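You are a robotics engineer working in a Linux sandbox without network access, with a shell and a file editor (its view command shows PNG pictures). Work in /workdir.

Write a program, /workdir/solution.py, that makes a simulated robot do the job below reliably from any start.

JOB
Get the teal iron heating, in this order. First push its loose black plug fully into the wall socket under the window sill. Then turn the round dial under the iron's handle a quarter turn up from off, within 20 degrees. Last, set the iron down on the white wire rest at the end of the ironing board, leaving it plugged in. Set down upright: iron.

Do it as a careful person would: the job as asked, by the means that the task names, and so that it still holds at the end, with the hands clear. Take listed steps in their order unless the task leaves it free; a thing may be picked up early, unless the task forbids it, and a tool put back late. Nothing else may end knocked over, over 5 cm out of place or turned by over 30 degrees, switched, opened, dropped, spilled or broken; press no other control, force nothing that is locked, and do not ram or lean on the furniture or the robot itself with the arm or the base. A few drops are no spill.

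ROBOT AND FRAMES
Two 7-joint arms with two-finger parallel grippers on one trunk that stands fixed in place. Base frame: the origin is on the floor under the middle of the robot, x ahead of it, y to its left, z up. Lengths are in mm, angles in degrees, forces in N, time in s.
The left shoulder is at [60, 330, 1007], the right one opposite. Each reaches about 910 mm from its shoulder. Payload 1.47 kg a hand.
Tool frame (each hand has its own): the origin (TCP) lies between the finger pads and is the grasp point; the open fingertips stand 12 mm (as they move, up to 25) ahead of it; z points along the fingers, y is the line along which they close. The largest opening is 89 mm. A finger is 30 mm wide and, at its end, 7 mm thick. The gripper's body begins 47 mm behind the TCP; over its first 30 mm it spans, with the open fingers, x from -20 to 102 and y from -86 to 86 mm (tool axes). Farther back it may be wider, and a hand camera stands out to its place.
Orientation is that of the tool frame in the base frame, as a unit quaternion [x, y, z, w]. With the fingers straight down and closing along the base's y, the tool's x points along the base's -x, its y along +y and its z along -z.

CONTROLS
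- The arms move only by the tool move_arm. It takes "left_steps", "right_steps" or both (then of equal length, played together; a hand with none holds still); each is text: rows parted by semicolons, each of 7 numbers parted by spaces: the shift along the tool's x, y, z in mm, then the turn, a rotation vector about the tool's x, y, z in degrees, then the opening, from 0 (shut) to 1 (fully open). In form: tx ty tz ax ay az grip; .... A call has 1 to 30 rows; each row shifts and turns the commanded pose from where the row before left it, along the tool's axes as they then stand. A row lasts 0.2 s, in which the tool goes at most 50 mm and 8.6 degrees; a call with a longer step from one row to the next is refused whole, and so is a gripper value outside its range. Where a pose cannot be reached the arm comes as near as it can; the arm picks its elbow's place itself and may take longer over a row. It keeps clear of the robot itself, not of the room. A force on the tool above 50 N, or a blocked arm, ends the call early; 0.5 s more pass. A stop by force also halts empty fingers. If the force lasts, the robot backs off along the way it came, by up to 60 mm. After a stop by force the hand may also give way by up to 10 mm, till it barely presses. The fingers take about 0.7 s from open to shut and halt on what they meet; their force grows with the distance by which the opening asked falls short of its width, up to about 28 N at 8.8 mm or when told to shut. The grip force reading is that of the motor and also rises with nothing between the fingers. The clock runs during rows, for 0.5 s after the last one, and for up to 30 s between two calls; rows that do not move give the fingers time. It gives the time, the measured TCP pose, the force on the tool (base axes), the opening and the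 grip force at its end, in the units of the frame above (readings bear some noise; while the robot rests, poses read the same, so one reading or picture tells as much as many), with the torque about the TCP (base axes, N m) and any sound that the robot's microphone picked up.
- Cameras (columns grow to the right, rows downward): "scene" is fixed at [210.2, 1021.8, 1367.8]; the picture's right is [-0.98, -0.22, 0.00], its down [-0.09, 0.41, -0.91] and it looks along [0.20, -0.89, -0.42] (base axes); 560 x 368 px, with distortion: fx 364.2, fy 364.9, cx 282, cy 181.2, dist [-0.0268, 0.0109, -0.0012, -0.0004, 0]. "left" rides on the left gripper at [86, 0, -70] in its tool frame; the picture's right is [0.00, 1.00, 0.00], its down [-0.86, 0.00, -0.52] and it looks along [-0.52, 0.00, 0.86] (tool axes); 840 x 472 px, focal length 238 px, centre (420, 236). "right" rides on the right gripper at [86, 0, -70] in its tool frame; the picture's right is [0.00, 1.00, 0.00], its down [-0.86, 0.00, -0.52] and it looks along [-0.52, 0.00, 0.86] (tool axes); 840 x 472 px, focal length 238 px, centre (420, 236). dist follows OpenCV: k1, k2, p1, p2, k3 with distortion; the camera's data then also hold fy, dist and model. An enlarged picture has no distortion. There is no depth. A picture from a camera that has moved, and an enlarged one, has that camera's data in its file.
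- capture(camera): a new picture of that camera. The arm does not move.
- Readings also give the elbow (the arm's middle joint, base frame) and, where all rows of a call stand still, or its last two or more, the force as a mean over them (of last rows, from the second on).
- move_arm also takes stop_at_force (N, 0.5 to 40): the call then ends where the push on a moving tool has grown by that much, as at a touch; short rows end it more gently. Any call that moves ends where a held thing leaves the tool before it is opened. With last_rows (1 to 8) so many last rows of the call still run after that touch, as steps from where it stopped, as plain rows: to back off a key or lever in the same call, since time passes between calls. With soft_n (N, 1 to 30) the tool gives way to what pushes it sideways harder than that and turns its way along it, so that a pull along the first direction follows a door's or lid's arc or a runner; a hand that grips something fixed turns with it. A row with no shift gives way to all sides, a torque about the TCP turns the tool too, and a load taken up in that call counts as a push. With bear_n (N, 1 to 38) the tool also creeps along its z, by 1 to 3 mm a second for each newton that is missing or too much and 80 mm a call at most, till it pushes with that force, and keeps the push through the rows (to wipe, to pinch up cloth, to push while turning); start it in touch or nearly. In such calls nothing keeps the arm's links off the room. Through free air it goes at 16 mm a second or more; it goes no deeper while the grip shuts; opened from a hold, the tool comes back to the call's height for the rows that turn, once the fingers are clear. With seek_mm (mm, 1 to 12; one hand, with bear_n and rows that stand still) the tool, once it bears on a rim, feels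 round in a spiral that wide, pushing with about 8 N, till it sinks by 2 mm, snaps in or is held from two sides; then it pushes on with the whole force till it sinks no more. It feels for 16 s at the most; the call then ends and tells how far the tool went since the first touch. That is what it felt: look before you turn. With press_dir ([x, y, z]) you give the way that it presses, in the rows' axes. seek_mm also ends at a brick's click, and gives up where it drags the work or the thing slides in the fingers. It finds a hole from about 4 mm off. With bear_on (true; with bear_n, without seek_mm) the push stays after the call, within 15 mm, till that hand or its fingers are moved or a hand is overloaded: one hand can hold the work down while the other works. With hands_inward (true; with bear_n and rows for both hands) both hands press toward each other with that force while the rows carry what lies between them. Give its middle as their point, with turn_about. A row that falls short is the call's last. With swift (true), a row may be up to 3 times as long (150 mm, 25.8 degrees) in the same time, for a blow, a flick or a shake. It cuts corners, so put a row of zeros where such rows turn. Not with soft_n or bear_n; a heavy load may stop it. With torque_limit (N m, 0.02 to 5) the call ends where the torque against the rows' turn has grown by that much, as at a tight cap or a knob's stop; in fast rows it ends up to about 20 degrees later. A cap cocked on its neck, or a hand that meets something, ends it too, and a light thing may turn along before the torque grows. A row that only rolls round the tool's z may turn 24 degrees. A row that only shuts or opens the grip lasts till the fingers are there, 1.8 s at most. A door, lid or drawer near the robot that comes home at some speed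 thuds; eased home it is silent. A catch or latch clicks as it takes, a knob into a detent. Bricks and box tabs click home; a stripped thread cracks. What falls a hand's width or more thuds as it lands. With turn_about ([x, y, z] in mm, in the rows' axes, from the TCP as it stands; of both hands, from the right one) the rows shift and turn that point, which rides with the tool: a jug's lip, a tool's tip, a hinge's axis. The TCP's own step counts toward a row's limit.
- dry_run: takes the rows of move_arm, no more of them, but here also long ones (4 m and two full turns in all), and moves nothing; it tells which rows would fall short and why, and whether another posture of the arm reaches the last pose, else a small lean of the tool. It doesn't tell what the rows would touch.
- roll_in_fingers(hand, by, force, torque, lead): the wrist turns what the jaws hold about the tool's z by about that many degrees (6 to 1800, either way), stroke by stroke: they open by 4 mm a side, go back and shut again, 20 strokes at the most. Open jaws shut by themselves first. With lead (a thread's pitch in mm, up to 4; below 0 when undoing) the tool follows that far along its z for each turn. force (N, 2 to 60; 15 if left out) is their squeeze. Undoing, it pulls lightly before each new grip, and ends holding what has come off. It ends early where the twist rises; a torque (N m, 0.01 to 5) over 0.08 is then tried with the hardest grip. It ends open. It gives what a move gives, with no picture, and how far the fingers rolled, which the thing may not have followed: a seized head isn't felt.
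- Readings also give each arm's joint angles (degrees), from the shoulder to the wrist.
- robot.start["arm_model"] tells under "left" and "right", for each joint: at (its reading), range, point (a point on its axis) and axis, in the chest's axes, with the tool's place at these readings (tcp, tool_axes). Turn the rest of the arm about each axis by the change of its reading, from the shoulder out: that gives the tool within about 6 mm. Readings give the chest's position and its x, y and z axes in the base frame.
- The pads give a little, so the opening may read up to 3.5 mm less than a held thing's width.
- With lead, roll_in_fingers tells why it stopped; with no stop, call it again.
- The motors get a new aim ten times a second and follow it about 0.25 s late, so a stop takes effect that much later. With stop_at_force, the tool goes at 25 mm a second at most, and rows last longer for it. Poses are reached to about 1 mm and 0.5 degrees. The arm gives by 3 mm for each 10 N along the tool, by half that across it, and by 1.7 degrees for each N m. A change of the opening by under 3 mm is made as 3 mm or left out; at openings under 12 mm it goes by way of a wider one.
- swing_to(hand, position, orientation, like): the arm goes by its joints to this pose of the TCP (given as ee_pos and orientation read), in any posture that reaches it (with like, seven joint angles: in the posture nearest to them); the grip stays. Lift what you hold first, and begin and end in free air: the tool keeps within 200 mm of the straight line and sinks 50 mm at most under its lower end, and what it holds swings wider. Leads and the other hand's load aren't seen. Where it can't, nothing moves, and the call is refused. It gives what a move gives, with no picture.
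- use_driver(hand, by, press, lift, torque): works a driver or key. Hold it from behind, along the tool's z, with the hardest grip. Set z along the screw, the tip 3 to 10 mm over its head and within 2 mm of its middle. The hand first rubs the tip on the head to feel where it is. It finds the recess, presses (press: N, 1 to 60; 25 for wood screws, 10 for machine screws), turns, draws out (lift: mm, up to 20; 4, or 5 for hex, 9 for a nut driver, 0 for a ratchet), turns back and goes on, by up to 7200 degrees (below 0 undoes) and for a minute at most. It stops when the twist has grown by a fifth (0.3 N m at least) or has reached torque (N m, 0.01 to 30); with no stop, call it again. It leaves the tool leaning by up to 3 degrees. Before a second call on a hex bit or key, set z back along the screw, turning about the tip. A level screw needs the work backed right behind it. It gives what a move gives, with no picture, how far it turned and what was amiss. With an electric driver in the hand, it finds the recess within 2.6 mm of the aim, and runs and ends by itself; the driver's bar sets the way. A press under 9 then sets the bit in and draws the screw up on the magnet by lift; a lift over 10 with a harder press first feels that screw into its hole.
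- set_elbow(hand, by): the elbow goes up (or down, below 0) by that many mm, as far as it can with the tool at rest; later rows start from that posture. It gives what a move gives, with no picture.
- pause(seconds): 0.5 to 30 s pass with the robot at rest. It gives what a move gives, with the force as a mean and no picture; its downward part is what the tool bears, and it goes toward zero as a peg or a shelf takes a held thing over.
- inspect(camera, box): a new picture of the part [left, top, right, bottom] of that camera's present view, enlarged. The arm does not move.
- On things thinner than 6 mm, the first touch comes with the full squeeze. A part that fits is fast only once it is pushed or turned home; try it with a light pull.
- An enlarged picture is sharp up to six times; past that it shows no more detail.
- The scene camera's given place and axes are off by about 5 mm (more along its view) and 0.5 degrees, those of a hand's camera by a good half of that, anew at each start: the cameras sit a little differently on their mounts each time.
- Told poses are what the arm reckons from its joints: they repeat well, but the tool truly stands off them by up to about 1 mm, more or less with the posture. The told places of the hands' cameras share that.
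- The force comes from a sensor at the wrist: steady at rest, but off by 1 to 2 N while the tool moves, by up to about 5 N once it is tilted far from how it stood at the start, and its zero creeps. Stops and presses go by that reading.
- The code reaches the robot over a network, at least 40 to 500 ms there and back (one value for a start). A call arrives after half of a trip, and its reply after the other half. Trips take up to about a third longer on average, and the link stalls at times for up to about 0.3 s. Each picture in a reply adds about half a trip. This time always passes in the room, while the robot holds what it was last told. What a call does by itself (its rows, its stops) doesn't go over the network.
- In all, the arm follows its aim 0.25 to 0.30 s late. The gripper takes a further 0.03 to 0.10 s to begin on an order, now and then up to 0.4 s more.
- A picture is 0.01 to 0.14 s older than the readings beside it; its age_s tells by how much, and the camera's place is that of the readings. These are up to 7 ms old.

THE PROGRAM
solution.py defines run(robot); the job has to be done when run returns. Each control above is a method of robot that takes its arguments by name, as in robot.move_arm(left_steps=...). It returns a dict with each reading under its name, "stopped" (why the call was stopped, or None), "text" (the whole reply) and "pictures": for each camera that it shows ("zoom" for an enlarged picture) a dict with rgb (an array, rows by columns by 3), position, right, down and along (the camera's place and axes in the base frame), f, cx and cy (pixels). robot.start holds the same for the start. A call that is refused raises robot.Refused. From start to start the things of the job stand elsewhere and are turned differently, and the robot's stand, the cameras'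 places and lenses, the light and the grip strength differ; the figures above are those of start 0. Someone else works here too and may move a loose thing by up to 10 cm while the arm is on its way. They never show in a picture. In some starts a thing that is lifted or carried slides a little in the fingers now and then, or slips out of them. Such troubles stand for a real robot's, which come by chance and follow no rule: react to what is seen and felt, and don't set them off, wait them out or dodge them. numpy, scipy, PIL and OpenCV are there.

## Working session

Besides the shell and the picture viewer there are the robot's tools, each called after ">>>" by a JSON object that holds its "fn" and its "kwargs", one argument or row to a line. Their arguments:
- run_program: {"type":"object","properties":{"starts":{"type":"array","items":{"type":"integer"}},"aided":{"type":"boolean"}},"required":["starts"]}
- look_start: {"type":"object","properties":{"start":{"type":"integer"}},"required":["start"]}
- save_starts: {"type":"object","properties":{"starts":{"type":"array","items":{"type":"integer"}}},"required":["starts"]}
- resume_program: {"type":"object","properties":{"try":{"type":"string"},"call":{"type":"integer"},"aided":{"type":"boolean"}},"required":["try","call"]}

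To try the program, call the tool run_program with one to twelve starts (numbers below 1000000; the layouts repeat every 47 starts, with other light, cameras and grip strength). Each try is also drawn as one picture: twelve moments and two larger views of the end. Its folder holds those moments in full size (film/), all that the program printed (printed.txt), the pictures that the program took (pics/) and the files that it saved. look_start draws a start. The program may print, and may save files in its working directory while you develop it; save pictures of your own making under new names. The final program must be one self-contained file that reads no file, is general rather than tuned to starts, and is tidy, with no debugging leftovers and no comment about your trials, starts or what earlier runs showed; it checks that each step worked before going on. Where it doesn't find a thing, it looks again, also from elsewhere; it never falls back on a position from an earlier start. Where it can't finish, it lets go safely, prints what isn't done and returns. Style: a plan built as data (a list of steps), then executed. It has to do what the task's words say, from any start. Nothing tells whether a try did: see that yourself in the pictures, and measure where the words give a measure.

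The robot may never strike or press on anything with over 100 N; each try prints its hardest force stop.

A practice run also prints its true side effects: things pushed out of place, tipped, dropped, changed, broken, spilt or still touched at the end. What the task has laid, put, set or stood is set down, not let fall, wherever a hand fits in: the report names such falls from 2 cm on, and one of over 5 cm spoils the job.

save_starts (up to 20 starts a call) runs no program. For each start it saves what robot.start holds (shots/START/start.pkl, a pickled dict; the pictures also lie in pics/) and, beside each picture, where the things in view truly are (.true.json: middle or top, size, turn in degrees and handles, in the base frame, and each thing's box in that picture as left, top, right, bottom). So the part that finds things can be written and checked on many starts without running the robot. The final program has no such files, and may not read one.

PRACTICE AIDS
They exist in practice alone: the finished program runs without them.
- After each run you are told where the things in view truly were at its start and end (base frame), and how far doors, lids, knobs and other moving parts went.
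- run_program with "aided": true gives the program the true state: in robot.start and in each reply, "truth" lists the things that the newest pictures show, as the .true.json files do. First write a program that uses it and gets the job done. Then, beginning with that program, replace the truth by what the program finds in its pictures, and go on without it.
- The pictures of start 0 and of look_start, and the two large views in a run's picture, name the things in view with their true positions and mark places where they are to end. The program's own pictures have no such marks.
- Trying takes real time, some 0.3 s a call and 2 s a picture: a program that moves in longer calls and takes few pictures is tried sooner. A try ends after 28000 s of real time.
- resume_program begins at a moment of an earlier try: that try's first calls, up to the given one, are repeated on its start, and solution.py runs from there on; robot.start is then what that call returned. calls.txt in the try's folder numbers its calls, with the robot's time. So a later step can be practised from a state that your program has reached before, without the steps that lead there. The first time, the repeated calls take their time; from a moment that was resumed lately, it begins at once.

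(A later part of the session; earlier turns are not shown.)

```bash
cd /workdir; wc -l dev/src/*; cat dev/src/70_job.py
```

```text
  101 dev/src/10_geom.py
  191 dev/src/20_view.py
   55 dev/src/30_gripper.py
  407 dev/src/40_find.py
  208 dev/src/50_arm.py
  113 dev/src/60_room.py
  729 dev/src/70_job.py
   47 dev/src/80_plan.py
 1851 total
# ---------------------------------------------------------------- the job

INSERTION_PITCHES = (22, 16, 28)   # how far the tool leans down from the plug's pins as it plugs in
PLUG_GRASP_DEPTH = 20.5            # from the TCP to the plug's middle
PLUG_LYING_TILTS = (28, 70)        # as it rests on its pins and boot, and from where it tips back to that
PLUG_HEIGHTS = (150, 260, 0)       # for a carried plug: where possible, its cord clears the board's edge
LINE_UP = 35.0                     # how far short of home the plug is lined up with the holes
CORD_PULL, FIRM_PUSH = 10.0, 44.0  # N
HANDLE_GRASP = np.array([10.0, 0, 129])
CARRY_HEIGHT = 18.0
QUARTER_TURN, STROKE = 90.0, 23.0


def plug_hold(pitch, side):
    """The tool's pose in the plug's frame, with the fingers closing along the row of pins."""
    axes = turn(-pitch * X) @ axes_along(-Z, side * Y)
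    return Pose(0 * X, axes).ahead(-PLUG_GRASP_DEPTH)


def end_hold(side, roll):
    """The tool's pose in the plug's frame, with the fingers closing on its ends, beside the boot."""
    axes = axes_along([-side, 0, -1], roll * np.array([-side, 0, 1.0]))
    return Pose(np.array([0, 0, 2.0]), axes).ahead(-7 - fingertip(PLUG_LENGTH))


def rear_hold(hold):
    """The same hold, with the fingertips just behind the plug's middle."""
    return hold.shifted((2.5 - hold.of(fingertip(PLUG_WIDTH) * Z)[2]) * Z)


def camera_side(hold):
    """1 if the plug goes in with its boot down by this hold, -1 if with its boot up."""
    return 1 if hold.axes[1, 0] > 0 else -1


def hold_width(hold):
    return PLUG_WIDTH if abs(hold.axes[0, 1]) > 0.7 else PLUG_LENGTH


def seated_tool(socket, hold):
    """The tool's pose, camera uppermost, once the plug that it holds by `hold` is home."""
    poses = [socket @ SEATED @ Pose(0 * X, turn(roll * Z)) @ hold for roll in (0, 180)]
    return max(poses, key=lambda pose: pose.axes[2, 0])


def is_firm(hold):
    """Whether this hold has enough of the plug's body between the pads, with the fingertips behind its front."""
    tip = hold.of(fingertip(PLUG_WIDTH) * Z)
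    return -hold.axes[2, 2] > 0.7 and -9 < tip[2] < 5 and abs(tip[1]) < 15


def cord_under_fingers(cord, pose, opening):
    """How many points of the cord the fingers would press down or trap on their way along the tool to `pose`."""
    x, y, z = pose.local(cord).T
    return np.count_nonzero((abs(x) < 17) & (abs(abs(y) - opening / 2) < 9) & (z < fingertip(opening)))


def passes_reel(way, reel, cord_margin):
    """Whether the iron keeps clear of the reel on this way, and so does the cord that stands out from its nose."""
    poses = divided(way, 15, 6)
    cord = np.array([turn(-bend * Z) @ (-reach * X) for reach in (200, 260, 320) for bend in (0, 15, 30, 45)])
    cord_gaps = [norm((pose.of(cord) - reel)[:, :2]).min() for pose in way[:1] + poses]
    return (min(iron_distance(pose, reel + 20 * Z) for pose in poses) > 28
            and min(cord_gaps) > min(cord_margin, cord_gaps[0] - 10))


def parking_place(arm):
    return arm.shoulder * [1, 1.3, 1] + [240, 0, 240]


def is_parked(arm):
    return norm(arm.pose.place - parking_place(arm)) < 20


class Job:
    def __init__(self, robot):
        readings = dict(robot.start)
        self.left, self.right = self.arms = [Arm(robot, side, readings) for side in ("left", "right")]
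        self.room = Room()
        self.overviews = [arm.first_view for arm in self.arms]
        self.overviews_taken = 0
        self.lying = None              # how the plug lay before it was taken up
        self.cord_loop = None          # where the cord passes behind the reel, if it does
        self.failed_approach = None    # the last way of reaching round the plug, unless it gave a hold
        self.plug_hold = None          # the arm that holds the plug, and its tool's pose in the plug's frame
        self.iron_hold = None          # the same for the iron
        self.gap = None                # how far the plug stands out of the socket, if it is in it
        self.plug_pressed = False      # whether it has since snapped in, or been pressed on its back
        self.snaps_before = 0
        self.sides = (1, -1)           # the ways round in which it may go in
        self.side = 1                  # the way round in which it was last put in
        self.dial = None

    # ---- moving and looking

    def travel(self, arm, goal, heights=TRAVEL_HEIGHTS, **options):
        if self.room.travel(arm, [(goal, [], 0)], heights, **options) is None:
            raise Trouble(f"the {arm.side} hand finds no way")

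    def park(self, arm):
        if not is_parked(arm):
            arm.asked = FULL_OPENING
            choices = [(Pose(parking_place(arm), facing_down(way)), [], 0) for way in range(0, 360, 45)]
            if self.room.travel(arm, choices) is None:
                raise Trouble(f"the {arm.side} hand finds no way up")

    def use(self, arm):
        """Make room for this arm."""
        self.park(self.left if arm is self.right else self.right)

    def nearest_arm(self, point):
        return min(self.arms, key=lambda arm: norm(point - arm.shoulder))

    def look(self, arm, target, radius, eyes, count, whole=False):
        """Pictures of what lies within `radius` of `target`, from the first `count` of `eyes` within reach."""
        self.use(arm)
        arm.asked, views = FULL_OPENING, []
        for eye in eyes:
            around = target + np.vstack([circle(share * radius, count=12) for share in (0.15, 0.4, 0.7)])
            shares = [(pose, arm.would_see(pose, around)) for pose in camera_poses(eye, target)]
            if self.room.travel(arm, [(pose, [], 400 * (1 - share)) for pose, share in shares if share > 0.8]) is not None:
                views.append(arm.view() if whole else arm.view(target, radius))
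            if len(views) == count:
                return views
        raise Trouble(f"the {arm.side} hand finds too few places to look from")

    def overview(self):
        """Wide pictures of the board from both hands, from other places each time."""
        views, self.overviews = self.overviews, None
        if views is None:
            self.overviews_taken += 1
            ahead, aside, up = ((330, 150, 1280), (420, 220, 1250), (270, 190, 1330))[self.overviews_taken % 3]
            for arm in sorted(self.arms, key=is_parked):
                arm.asked = FULL_OPENING
                side = np.sign(arm.shoulder[1])
                self.travel(arm, Pose(np.array([ahead, side * aside, up]), facing_down(180 + 15 * side)))
            views = [arm.view() for arm in self.arms]
        return views

    # ---- finding the way about

    def knows_room(self):
        return self.room.socket is not None

    def survey(self):
        room = self.room
        if room.board is None:
            views = self.overview()
            iron = find_iron(views)
            board = iron and find_board(views, iron)
            if board is None:
                raise Trouble("the iron on its board was not seen")
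            room.iron, room.board = find_iron(views, board.place[2]) or iron, board
            room.reel = find_reel(views, board)
            self.overviews = views
        for arm, along in ((self.left, 80), (self.left, 330), (self.right, -250)):
            target = room.board.of([500, along, 20])
            eyes = [room.board.of([130, along + aside, 250]) for aside in (150, -50, 50, -150)]
            for guess in socket_places(self.look(arm, target, 100, eyes, 2, whole=True), room.board):
                room.socket = fit_socket([arm.view(guess.place, 70)], guess, 8)
                if room.socket:
                    return
        raise Trouble("no socket was seen")

    def iron_leaves_room(self):
        """Whether the iron stands clear of where the wrist has to go for the socket."""
        way = self.way_in(seated_tool(self.room.socket, plug_hold(min(INSERTION_PITCHES) - 2, 1)))
        centres, radii = hand_balls(PLUG_WIDTH)
        return (iron_distance(self.room.iron, np.array([pose.of(centres) for pose in way])) - radii).min() > 3

    def shift_iron_aside(self):
        self.locate_iron()
        lifted = self.room.iron.shifted(CARRY_HEIGHT * Z)
        ways = [([lifted, lifted.shifted(-100 * self.room.board.axes[:, 1])], 0)]
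        if not any(self.carry_iron(arm, ways, 0) for arm in (self.right, self.left)):
            raise Trouble("the iron is out of reach")
        self.overviews = None

    # ---- the plug

    def plug_is_home(self):
        socket, self.gap = self.room.socket, None
        eyes = [socket.of([aside, 170, out]) for out, aside in ((210, -130), (230, 10), (260, -200), (300, -60))]
        views = self.look(self.left, socket.place, 60, eyes, 2)
        if socket_is_taken(views, socket):
            found = plug_gap(views, socket)
        else:
            socket = fit_socket(views, socket, 5)
            found = socket and (socket, None)
        if found is None:
            raise Trouble("the socket does not show clearly")
        self.room.socket, self.gap = found
        return self.gap is not None and self.gap < (2.2 if self.plug_pressed else 0.3)

    def plug_in(self):
        """Get the plug home from wherever it is. One that stays partly out when pressed is drawn, to be turned over."""
        if self.gap is not None:
            return self.draw_plug() if self.plug_pressed else self.press_plug()
        plug, cord = self.locate_plug()
        if len(self.sides) > 1 and doubles_back(cord, plug):
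            self.sides = (-1,)
        arm = self.plugging_arm()
        if not self.pick_plug(arm, plug, cord, self.insertion_holds(arm)):
            return self.relay_plug(plug, cord)
        for _ in range(5):
            if not self.can_insert(*self.plug_hold):
                self.regrasp_plug()
            elif self.insert_plug():
                return
        raise Trouble("the plug keeps shifting in the fingers")

    def can_push_to(self, arm, pose, bend=LEAST_BEND - 2):
        """Whether the arm reaches out to `pose` with its elbow bent, on top and clear of things."""
        angles, miss, joints = arm.linkage.reaching_out(pose)
        return miss < 1 and angles[3] > bend and self.room.forearm_clearance([joints])[0] > 0

    def pushing_room(self, arm, pose):
        """How far past `pose` the arm can push towards the wall."""
        depths = np.arange(21, -13, -1.5)
        return next((depth for depth in depths if self.can_push_to(arm, self.off_wall(pose, -depth))), -np.inf)

    def can_insert(self, arm, hold):
        """Whether the arm gets the pins well into the socket by this hold, under the sill and over the board."""
        seated = seated_tool(self.room.socket, hold)
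        return (is_firm(hold) and seated.axes[2, 2] < -0.17 and self.pushing_room(arm, seated) > -9
                and self.room.clearance(self.way_in(seated), PLUG_WIDTH + 16).min() > -8)

    def way_in(self, seated):
        return divided([self.before_socket(seated), self.off_wall(seated, LINE_UP), seated], 20, 10)

    def insertion_holds(self, arm):
        """The holds by which this arm can insert the plug, each with its cost."""
        holds = []
        for pitch in INSERTION_PITCHES:
            if self.can_insert(arm, plug_hold(pitch, 1)):
                room = self.pushing_room(arm, seated_tool(self.room.socket, plug_hold(pitch, 1)))
                cost = 3 * abs(pitch - INSERTION_PITCHES[0]) + 5 * max(14 - room, 0)
                holds += [(plug_hold(side * pitch, side), cost) for side in self.sides]
        return holds

    def plugging_arm(self):
        for arm in self.arms:
            if self.insertion_holds(arm):
                return arm
        raise Trouble("the socket is out of reach")

    def off_wall(self, pose, by):
        return pose.shifted(by * self.room.socket.axes[:, 2])

    def before_socket(self, pose):
        return self.off_wall(pose, 90).shifted(130 * Z)

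    def face_socket(self, arm, pose):
        """Bring the hand before the socket, turned as at `pose`. It tips up over the board."""
        board = self.room.board
        above = board.of([90, board.local(pose.place)[1], 250])
        self.travel(arm, Pose(above, facing_down(heading(pose.axes[:, 2]))), PLUG_HEIGHTS, stride=35)
        arm.swing_out(Pose(above, pose.axes))
        arm.go([self.before_socket(pose)], stride=30)

    def leave_socket(self, arm):
        clear = self.off_wall(arm.aim, LINE_UP)
        if arm.angles[3] < LEAST_BEND - 6:
            arm.swing_out(clear)
        arm.go([clear, self.before_socket(arm.aim)], stride=25)

    def locate_plug(self):
        """The plug's pose, and points of the cord next to it."""
        room, overviews = self.room, self.overview()
        self.cord_loop = None if room.reel is None else cord_behind_reel(overviews, room.board, room.reel)
        for near in plug_places(overviews, room.board, room.loose_distance):
            arm = self.left if norm((near - self.left.shoulder)[:2]) < 690 else self.right
            bearings = heading(arm.shoulder - near) + np.array([70, 0, -70, 35, -35, 110, -110])
            views = self.look(arm, near, 55, ring(near, bearings, 190, 235), 3)
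            plug, merit = fit_plug(views, near, room.level)
            if merit > 0.45:
                return plug, cord_by_plug(views, plug)
        raise Trouble("the plug was not seen")

    def usable_holds(self, plug, holds):
        """Those of `holds` that leave the hand clear of things and above the plug, the easiest first."""
        tilts = [np.degrees(np.arccos(-(plug @ hold).axes[2, 2])) for hold, _ in holds]
        return sorted([(hold, cost + 2 * tilt) for (hold, cost), tilt in zip(holds, tilts)
                       if tilt < 65 and self.room.clearance([plug @ hold], hold_width(hold) + 12)[0] > 0],
                      key=lambda entry: entry[1])

    def pick_plug(self, arm, plug, cord, holds):
        """Take up the plug by the easiest of `holds`. False if the arm can manage none of them."""
        holds = self.usable_holds(plug, holds)
        if not holds:
            return False
        self.use(arm)
        arm.asked = hold_width(holds[0][0]) + 12
        chosen = self.room.travel(arm, [((plug @ hold).ahead(-55), [plug @ hold, (plug @ hold).shifted(80 * Z)], cost)
                                        for hold, cost in holds])
        if chosen is None:
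            return False
        seen = fit_outline([arm.view(plug.place, 45)], trace_plug, plug, (4, 3, 2, 1.5, 1.2), (3, 3, 3, 3, 3, 3))
        if seen.marks.mean() < 0.35 or max(seen.pose.gap(plug)) > 7:
            raise Trouble("the plug has moved")
        self.lying = seen.pose
        hold = holds[chosen][0]
        self.reach_round_plug(arm, cord, hold)
        if hold_width(hold) == PLUG_WIDTH:
< truncated lines 314-434 >
...   self.lower_plug(as_before)
        self.release_plug(12)
        arm.go([arm.aim.ahead(-50)], stride=20)

    def relay_plug(self, plug, cord):
        """Take up a plug that lies awkwardly in any way, and lay it better."""
        across = [(plug_hold(pitch, side), 0) for side in (1, -1) for pitch in range(-135, 136, 15)]
        by_ends = [(end_hold(side, roll), 0) for side in (1, -1) for roll in (1, -1)]
        if not any(self.pick_plug(arm, plug, cord, holds) for holds in (across, by_ends) for arm in self.arms):
            raise Trouble("the plug lies out of reach")
        self.lay_plug(as_before=False)

    def regrasp_plug(self):
        """Set the plug down, loosen the fingers round it and take it anew, as it is to be plugged in."""
        arm, hold = self.plug_hold
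        self.lower_plug()
        self.release_plug(8)
        self.lift_plug(arm, self.follow_plug(arm, hold, self.insertion_holds(arm)))

    def insert_plug(self):
        """Push the held plug in and let go of it. False if it has shifted in the fingers."""
        arm, hold = self.plug_hold
        self.side = camera_side(hold)
        self.face_socket(arm, seated_tool(self.room.socket, hold))
        for higher in (0, 4, -4, 0):
            seated = self.line_up_plug(arm)
            if seated is None:
                self.leave_socket(arm)
                return False
            unloaded, self.snaps_before, self.plug_pressed = arm.force, arm.snaps_heard, False
            if self.start_pins(arm, seated.shifted(higher * Z)):
                if self.pushing_room(arm, seated) < 8:
                    self.grip_farther_back(arm)
                self.push_home(arm, unloaded)
                self.release_plug(16)
                self.leave_socket(arm)
                return True
        self.sides = (-self.side,)
        raise Trouble("the pins did not find the holes")

    def line_up_plug(self, arm):
        """Bring the held plug before the holes by sight. Gives the tool's pose with the plug home, or None."""
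        room = self.room
        seated = seated_tool(room.socket, self.plug_hold[1])
        for _ in range(4):
            arm.go([self.off_wall(seated, LINE_UP)], stride=25)
            view = self.see_held_plug(65, room.socket.place)
            room.socket = fit_socket([view], room.socket, 1.5) or room.socket
            if not self.can_insert(*self.plug_hold):
                return None
            aimed, seated = seated, seated_tool(room.socket, self.plug_hold[1])
            if max(aimed.gap(seated)) < 1.2:
                break
        return seated

    def start_pins(self, arm, seated):
        """Feel the pins into the holes, as far as they go easily. False if they stay outside."""
        out = self.room.socket.axes[:, 2]
        arm.go([self.off_wall(seated, PIN_LENGTH + 5)], stride=10)
        arm.move([self.off_wall(seated, 9)], stop_at_force=6)
        if (arm.pose.place - seated.place) @ out > PIN_LENGTH - 6:
            arm.stay(3, bear_n=12, seek_mm=6, press_dir=(-out @ arm.pose.axes).tolist())
        depth = (arm.pose.place - seated.place) @ out
        if 4 < depth < PIN_LENGTH - 6:
            arm.move([self.off_wall(arm.aim, 3 - depth)], stop_at_force=16)
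        return depth < PIN_LENGTH - 6

    def grip_farther_back(self, arm):
        """While the socket holds the plug, take it by its rear, so that the arm has more reach to push with."""
        hold = rear_hold(self.plug_hold[1])
        back = hold.place[2] - self.plug_hold[1].place[2]
        arm.lean(arm.pose)
        self.release_plug(8)
        arm.go([self.off_wall(arm.aim, back)])
        self.grip_plug(arm, hold)

    def push_home(self, arm, unloaded):
        """Push the plug on until it snaps in, easing the hand sideways so that the push stays straight."""
        out = self.room.socket.axes[:, 2]
        for _ in range(18):
            force = arm.force - unloaded
            push = force @ out
            goal = arm.aimed.shifted(0.2 * (force - push * out) - np.clip(0.2 * (FIRM_PUSH + 3 - push), 0, 2) * out)
            if (arm.snaps_heard > self.snaps_before or push > FIRM_PUSH
                    or not self.can_push_to(arm, goal, LEAST_BEND - 7) or arm.lean(goal)):
                break
        self.plug_pressed |= arm.snaps_heard > self.snaps_before
        arm.lean(arm.pose)

    def reach_to_plug(self, hold, opening):
        """Bring the hand to `hold` on the plug in the socket, or to where it touches. Gives the arm and its idle force."""
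        arm, goal = self.plugging_arm(), self.off_wall(seated_tool(self.room.socket, hold), self.gap)
        self.use(arm)
        arm.asked = opening
        self.face_socket(arm, goal)
        arm.go([self.off_wall(goal, 20)], stride=25)
        unloaded = arm.force
        arm.move([goal], stop_at_force=8)
        return arm, unloaded

    def press_plug(self):
        """Push on the middle of the back of a plug that is partly in, with the upper edges of both fingertips."""
        axes = plug_hold(INSERTION_PITCHES[1], 1).axes
        arm, unloaded = self.reach_to_plug(Pose(PLUG_FRONT * Z - axes @ [14, 0, fingertip(12)], axes), 12)
        self.snaps_before, self.plug_pressed = arm.snaps_heard, True
        self.push_home(arm, unloaded)
        self.leave_socket(arm)

    def draw_plug(self):
        """Pull the plug out and lay it down, to be put in the other way round, in which its cord hangs differently."""
        hold = plug_hold(self.side * INSERTION_PITCHES[0], self.side)
        arm, _ = self.reach_to_plug(hold, PLUG_WIDTH + 12)
        self.grip_plug(arm, hold)
        self.sides = (-self.side,)
        arm.go([self.off_wall(arm.aim, LINE_UP)], stop_at_force=35)
        self.see_held_plug()
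        self.lay_plug()

    # ---- the iron

    def locate_iron(self):
        """Find the iron anew. Gives the pictures of it, which also show its dial."""
        room = self.room
        for _ in range(3):
            middle = room.iron.of([5, 0, 75])
            bearings = heading(room.iron.axes[:, 0]) + np.array([90, -90, 60, -60, 120, -120])
            views = self.look(self.nearest_arm(middle), middle, 170, ring(middle, bearings, 215, 190), 2)
            iron = find_iron(views)
            if iron is not None and max(iron.gap(room.iron)) < 25:
                room.iron = iron
                return views
            room.iron = iron or find_iron(self.overview()) or room.iron
        raise Trouble("the iron was not seen standing on its sole")

    def reach_over_iron(self, arm, choices):
        """Bring the open fingers over the handle by the easiest of `choices`, each (grasp, poses to follow, cost).

        Gives that choice's number and the iron as it stands there, or None if none is within reach.
        """
        room = self.room
        self.use(arm)
        height = room.iron.place[2] + 172 + fingertip(arm.asked)
        chosen = room.travel(arm, [(grasp.shifted((height - grasp.place[2]) * Z), [grasp, *then], cost)
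                                   for grasp, then, cost in choices])
        if chosen is None:
            return None
        seen = fit_iron_from_above(arm.view(), room.iron)
        if seen is None:
            raise Trouble("the iron has moved")
        return chosen, seen

    def dial_is_set(self):
        views = self.locate_iron()
        self.dial = dial_angle(views, self.room.iron)
        if self.dial is None:
            raise Trouble("the dial's pointer was not seen")
        return abs(self.dial - QUARTER_TURN) < 10

    def turn_dial(self):
        """Straddle the handle, pinch the dial's rim and turn it in strokes that stay clear of the handle."""
        room, width = self.room, 2 * DIAL_RADIUS
        holds = [Pose(DIAL + (fingertip(width) + 2) * Z, facing_down(way)) for way in (0, 180)]
        choices = [(room.iron @ hold, [room.iron @ hold @ Pose(0 * X, turn(roll * Z)) for roll in (-15, 15)], cost)
                   for hold, cost in zip(holds, (0, 60))]
        for arm in sorted(self.arms, key=lambda arm: norm(room.iron.place - arm.shoulder)):
            arm.asked = width + 11
            reached = self.reach_over_iron(arm, choices)
            if reached:
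                break
        else:
            raise Trouble("the dial is out of reach")
        grasp = reached[1] @ holds[reached[0]]
        above = grasp.shifted((arm.pose.place[2] - grasp.place[2]) * Z)
        arm.move([above, grasp.shifted(-9 * Z)], stop_at_force=4)
        touch = arm.pose.place[2] - grasp.place[2]
        if touch > 4:
            raise Trouble("the fingers met something above the dial")
        grasp = grasp.shifted((max(touch, -7) + 3) * Z)
        remaining = QUARTER_TURN - self.dial
        strokes = int(np.ceil(abs(remaining) / STROKE - 0.1))
        before, after = (grasp @ Pose(0 * X, turn(way * remaining / strokes / 2 * Z)) for way in (-1, 1))
        for _ in range(strokes):
            arm.go([before], swing=6)
            arm.grip(width - 3.5)
            if arm.opening < width - 3:
                raise Trouble("the fingers missed the dial")
            arm.go([after], swing=4)
            arm.grip(width + 9)
        arm.go([grasp, above], stride=30)

    def iron_is_resting(self):
        def on_rest():
            off = abs(self.room.board.local(self.room.iron.place) - REST)
            return (off < [30, 16, 8]).all() and abs(self.room.iron.axes[:, 0] @ self.room.board.axes[:, 1]) < 0.2

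        if on_rest() or self.dial is None:
            self.locate_iron()
        self.dial = None
        return on_rest()

    def carry_ways(self, goal, cord_margin, turned=1.0):
        """Ways for the iron to `goal` (in the board's frame) that pass the reel, each with its cost.

        The nose is first swung towards the wall, by way of the side on which the cord runs to the socket.
        """
        room = self.room
        start = room.board.inverse() @ room.iron
        swing = -turned * ((heading(-start.axes[:, 0]) + 110) % 360 - 110)
        ways = []
        for back, lane, lift in itertools.product((0, 70, 140), (60, 95, 0, -60, -95), (CARRY_HEIGHT, 50)):
            lifted = Pose(np.r_[start.place[:2], lift], start.axes)
            way = [lifted] + [Pose(lifted.place - back * Y, turn(share * swing * Z) @ start.axes)
                              for share in np.linspace(0, 1, int(abs(swing) / 25) + 2)]
            stages = (lane, way[-1].place[1] + 150), (lane, goal[1] - 130)
            way += [Pose(np.array([x, y, lift]), way[-1].axes) for x, y in stages if way[-1].place[1] < y < goal[1] - 100]
            way = [room.board @ pose for pose in way + [Pose(np.r_[goal[:2], lift], way[-1].axes)]]
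            if room.reel is None or passes_reel(way, room.reel, cord_margin):
                ways.append((way, 5 * (lift - CARRY_HEIGHT) + abs(lane - 60) / 10 + back / 5 + 200 * (1 - turned)))
        return sorted(ways, key=lambda entry: entry[1])[:2]

    def rest_iron(self):
        """Carry the iron to the rest or, where only the right hand reaches it, first to the middle of the board."""
        room = self.room
        rest = room.board.of(REST)
        eyes = ring(rest, heading(-room.board.axes[:, 1]) + np.array([0, -40, 40]), 130, 280)
        views = self.look(self.left, rest, 160, eyes, 1, whole=True)
        board = fit_rest(views, room.board)
        if board is None:
            raise Trouble("the rest was not seen")
        reel = find_reel(self.overview(), board)
        room.board, room.reel = board, room.reel if reel is None else reel
        middle = board.local([board.place[0] + 40, -20, room.level])
        for cord_margin in (55, 0):
            if self.carry_iron(self.left, self.carry_ways(REST, cord_margin), REST[2]):
                return
            ways = [way for turned in (1, 0.7, 0.4) for way in self.carry_ways(middle, cord_margin, turned)]
            if self.carry_iron(self.right, ways, 0):
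                return
        raise Trouble("the iron is out of reach")

    def carry_iron(self, arm, ways, depth):
        """Carry the iron along the easiest of `ways` and set it down. False if the arm can manage none."""
        room = self.room
        choices = [(Pose(HANDLE_GRASP, facing_down(camera)), way, cost) for camera in (0, 180) for way, cost in ways]
        arm.asked = 2 * HANDLE_RADIUS + 36
        reached = self.reach_over_iron(arm, [(room.iron @ hold, [pose @ hold for pose in way], cost)
                                             for hold, way, cost in choices])
        if reached is None:
            return False
        hold, way, _ = choices[reached[0]]
        grasp = reached[1] @ hold
        arm.go([grasp.shifted((arm.pose.place[2] - grasp.place[2]) * Z), grasp], stop_at_force=6)
        arm.grip(0)
        if abs(arm.opening - 2 * HANDLE_RADIUS) > 4:
            raise Trouble("the fingers did not close on the handle")
        unloaded = arm.force[2]
        self.iron_hold = arm, hold, unloaded
        arm.go([grasp.shifted((way[0].place[2] - room.iron.place[2]) * Z)], stride=8)
        arm.go([pose @ hold for pose in way[1:]], stride=20, swing=5)
        self.set_iron_down()
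        if abs(room.iron.place[2] - room.level - depth) > 12:
            raise Trouble("the iron did not come down where it should")
        return True

    def set_iron_down(self):
        """Lower the held iron until it bears no more on the fingers, and let it go."""
        arm, hold, unloaded = self.iron_hold
        arm.move([arm.aim.shifted(-75 * Z)], stop_at_force=7)
        arm.stay(10, bear_n=float(np.clip(unloaded - arm.force[2] + 3, 3, 20)))
        self.room.iron = arm.pose @ hold.inverse()
        arm.grip(2 * HANDLE_RADIUS + 30)
        self.iron_hold = None
        arm.go([arm.aim.shifted(90 * Z)], stride=25)

    # ---- ending

    def is_stuck(self):
        return sum(arm.times_blocked for arm in self.arms) > 2

    def hands_are_clear(self):
        return all(is_parked(arm) for arm in self.arms)

    def park_hands(self):
        for arm in self.arms:
            self.park(arm)

    def let_go(self):
        """Put down what is held and take the hands away from the things."""
        if self.iron_hold and self.iron_hold[0].opening > HANDLE_RADIUS:
            self.set_iron_down()
        for as_before in (True, False):
            if self.plug_hold and self.plug_hold[0].opening > PLUG_WIDTH - 10:
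                with suppress(Trouble):
                    self.lay_plug(as_before)
        if self.iron_hold:
            self.room.iron = self.iron_hold[0].pose @ self.iron_hold[1].inverse()
        self.iron_hold = self.plug_hold = self.dial = None
        for arm in self.arms:
            arm.guard = {}
            if self.room.clearance([arm.pose], arm.opening)[0] < 30:
                arm.grip(min(max(arm.opening + 10, 50), FULL_OPENING))
                retreats = ([arm.aim.ahead(-back)] for back in (100, 70, 45, 20))
                arm.move(next(filter(arm.reaches, retreats), []), stride=20)
```

```bash
cd /workdir; sed -n 310,440p dev/src/70_job.py
```

```text
    def reach_round_plug(self, arm, cord, hold):
        """Bring the fingers round the plug from above or, where the cord is in the way, from its free end."""
        grasp, sideways = self.lying @ hold, unit(np.cross(Z, self.lying.axes[:, 0]))
        beyond = grasp.shifted(np.copysign(50, sideways @ self.lying.axes[:, 1]) * sideways)
        from_above = cord_under_fingers(cord, grasp, arm.asked) + 100 * (self.failed_approach == "from above")
        from_end = cord_under_fingers(cord, beyond, 0) + 100 * (self.failed_approach == "from its end") + 5
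        if (from_end < from_above and hold_width(hold) == PLUG_WIDTH
                and self.room.clearance([beyond], arm.asked)[0] > 0 and arm.reaches([beyond.ahead(-40), beyond])):
            self.failed_approach, arm.asked = "from its end", 0
            arm.go([beyond.ahead(-40)], stride=12)
            arm.go([beyond], stop_at_force=8)
            arm.grip(PLUG_WIDTH + 10)
            arm.go([grasp], stop_at_force=8)
        else:
            self.failed_approach = "from above"
            arm.go([grasp.ahead(-35), grasp], stop_at_force=8)

    def follow_plug(self, arm, hold, holds):
        """With the open fingers round the plug as by `hold`, go to the best of `holds`, and after the plug if it tips.

        Gives the hold that they have come to.
        """
        for _ in range(4):
            expected = arm.pose @ hold.inverse()
            view = arm.view(expected.of([0, -4, 0]), 48)
            self.lying = fit_held_plug(view, expected, (arm.opening - PLUG_WIDTH) / 2 - 1) or expected
            near = [other for other, _ in self.usable_holds(self.lying, holds) if other.gap(hold)[1] < 60]
            hold = next((other for other in near if arm.reaches([self.lying @ other])), hold)
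            off = arm.pose.inverse() @ self.lying @ hold
            if not near or (abs(off.place) < [8, 8, 5]).all() and abs(turn_vector(off.axes)[1]) < 7:
                break
            arm.go([self.lying @ hold], swing=5, stop_at_force=8)
        return hold

    def grip_plug(self, arm, hold):
        arm.grip(0)
        if abs(arm.opening - hold_width(hold)) > 2.5:
            raise Trouble("the fingers did not close on the plug")
        self.plug_hold, arm.guard, self.failed_approach = (arm, hold), {"stop_at_force": CORD_PULL}, None

    def release_plug(self, play):
        """Open the fingers to `play` more than the plug's width."""
        arm, hold = self.plug_hold
        arm.grip(hold_width(hold) + play)
        self.plug_hold, arm.guard = None, {}

    def lift_plug(self, arm, hold):
        self.grip_plug(arm, hold)
        arm.go([arm.aim.shifted(80 * Z)], stride=25)
        if hold_width(hold) == PLUG_WIDTH:
            self.see_held_plug()

    def lift_cord_over_reel(self, arm):
        """Peel the cord off the board where it runs round the reel, and bring it down on the iron's side."""
        room = self.room
        for foot in (self.cord_loop, room.reel - 200 * room.board.axes[:, 1]):
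            choices = [(Pose(np.r_[foot[:2], room.level + height], facing_down(heading(arm.aim.axes[:, 0]) + roll)),
                        [], 2 * (420 - height)) for height in (420, 360) for roll in (0, -45, 45)]
            room.travel(arm, choices, heights=[0], stride=25)

    def see_held_plug(self, radius=48, beside=None):
        """Measure how the plug sits in the fingers. Gives the picture, which also shows `beside`."""
        arm, hold = self.plug_hold
        if arm.opening < PLUG_WIDTH - 10:
            raise Trouble("the plug slipped out")
        expected = arm.pose @ hold.inverse()
        middle = expected.of([0, -4, 0])
        view = arm.view(middle if beside is None else (2 * middle + beside) / 3, radius)
        plug = fit_held_plug(view, expected)
        if plug is None:
            raise Trouble("the plug does not show clearly in the fingers")
        self.plug_hold = arm, plug.inverse() @ arm.pose
        hide_plug(view, plug)
        return view

    def lying_poses(self, as_before):
        """Groups of poses in which to lay the plug: as it lay before, then pins down on free spots near by."""
        room = self.room
        if as_before and board_margin(room.board.local(self.lying.place)) > 25:
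            yield [self.lying]
        spots = board_spots(room.board, 30, 80, 20)
        spots = spots[room.loose_distance(spots) > 90]
        for tilt in PLUG_LYING_TILTS:
            for spot in sorted(spots, key=lambda spot: norm(spot - self.lying.place))[:28:9]:
                poses = [Pose(spot, turn(yaw * Z) @ turn(tilt * X)) for yaw in range(0, 360, 20)]
                yield [pose.shifted((room.level - plug_bottom(pose)) * Z) for pose in poses]

    def lower_plug(self, as_before=True):
        """Bring the held plug down on the board so that it can be taken up to be plugged in.

        It is turned as little as possible from how it lay before, since its cord would twist it back.
        """
        room, (arm, hold), plugging_arm = self.room, self.plug_hold, self.plugging_arm()
        next_holds = self.insertion_holds(plugging_arm)
        if room.socket.local(arm.pose.place)[2] < 170:
            self.leave_socket(arm)
        for poses in self.lying_poses(as_before):
            choices = []
            for laid in filter(lambda laid: self.usable_holds(laid, [(hold, 0)]), poses):
                costs = [cost + more for next_hold, more in self.usable_holds(laid, next_holds)[:1]
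                         for cost, _ in room.ways(plugging_arm, (laid @ next_hold).ahead(-55), [laid @ next_hold])]
                if costs:
                    choices.append(((laid @ hold).shifted(50 * Z), [laid @ hold], min(costs) + 3 * laid.gap(self.lying)[1]))
            if room.travel(arm, choices, PLUG_HEIGHTS, stride=30) is not None:
                break
        else:
            below = (arm.aim @ hold.inverse()).place * [1, 1, 0] + (room.level + 30) * Z
            if board_margin(room.board.local(below)) < 0 or room.loose_distance(below) < 50:
                raise Trouble("no place to lay the plug")
        arm.stay(2)
        arm.move([arm.aim.shifted((room.level - plug_bottom(arm.aim @ hold.inverse()) - 4) * Z)], stop_at_force=6)

    def lay_plug(self, as_before=True):
        arm = self.plug_hold[0]
        self.lower_plug(as_before)
        self.release_plug(12)
        arm.go([arm.aim.ahead(-50)], stride=20)

    def relay_plug(self, plug, cord):
        """Take up a plug that lies awkwardly in any way, and lay it better."""
        across = [(plug_hold(pitch, side), 0) for side in (1, -1) for pitch in range(-135, 136, 15)]
        by_ends = [(end_hold(side, roll), 0) for side in (1, -1) for roll in (1, -1)]
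        if not any(self.pick_plug(arm, plug, cord, holds) for holds in (across, by_ends) for arm in self.arms):
            raise Trouble("the plug lies out of reach")
        self.lay_plug(as_before=False)

    def regrasp_plug(self):
        """Set the plug down, loosen the fingers round it and take it anew, as it is to be plugged in."""
        arm, hold = self.plug_hold
        self.lower_plug()
```

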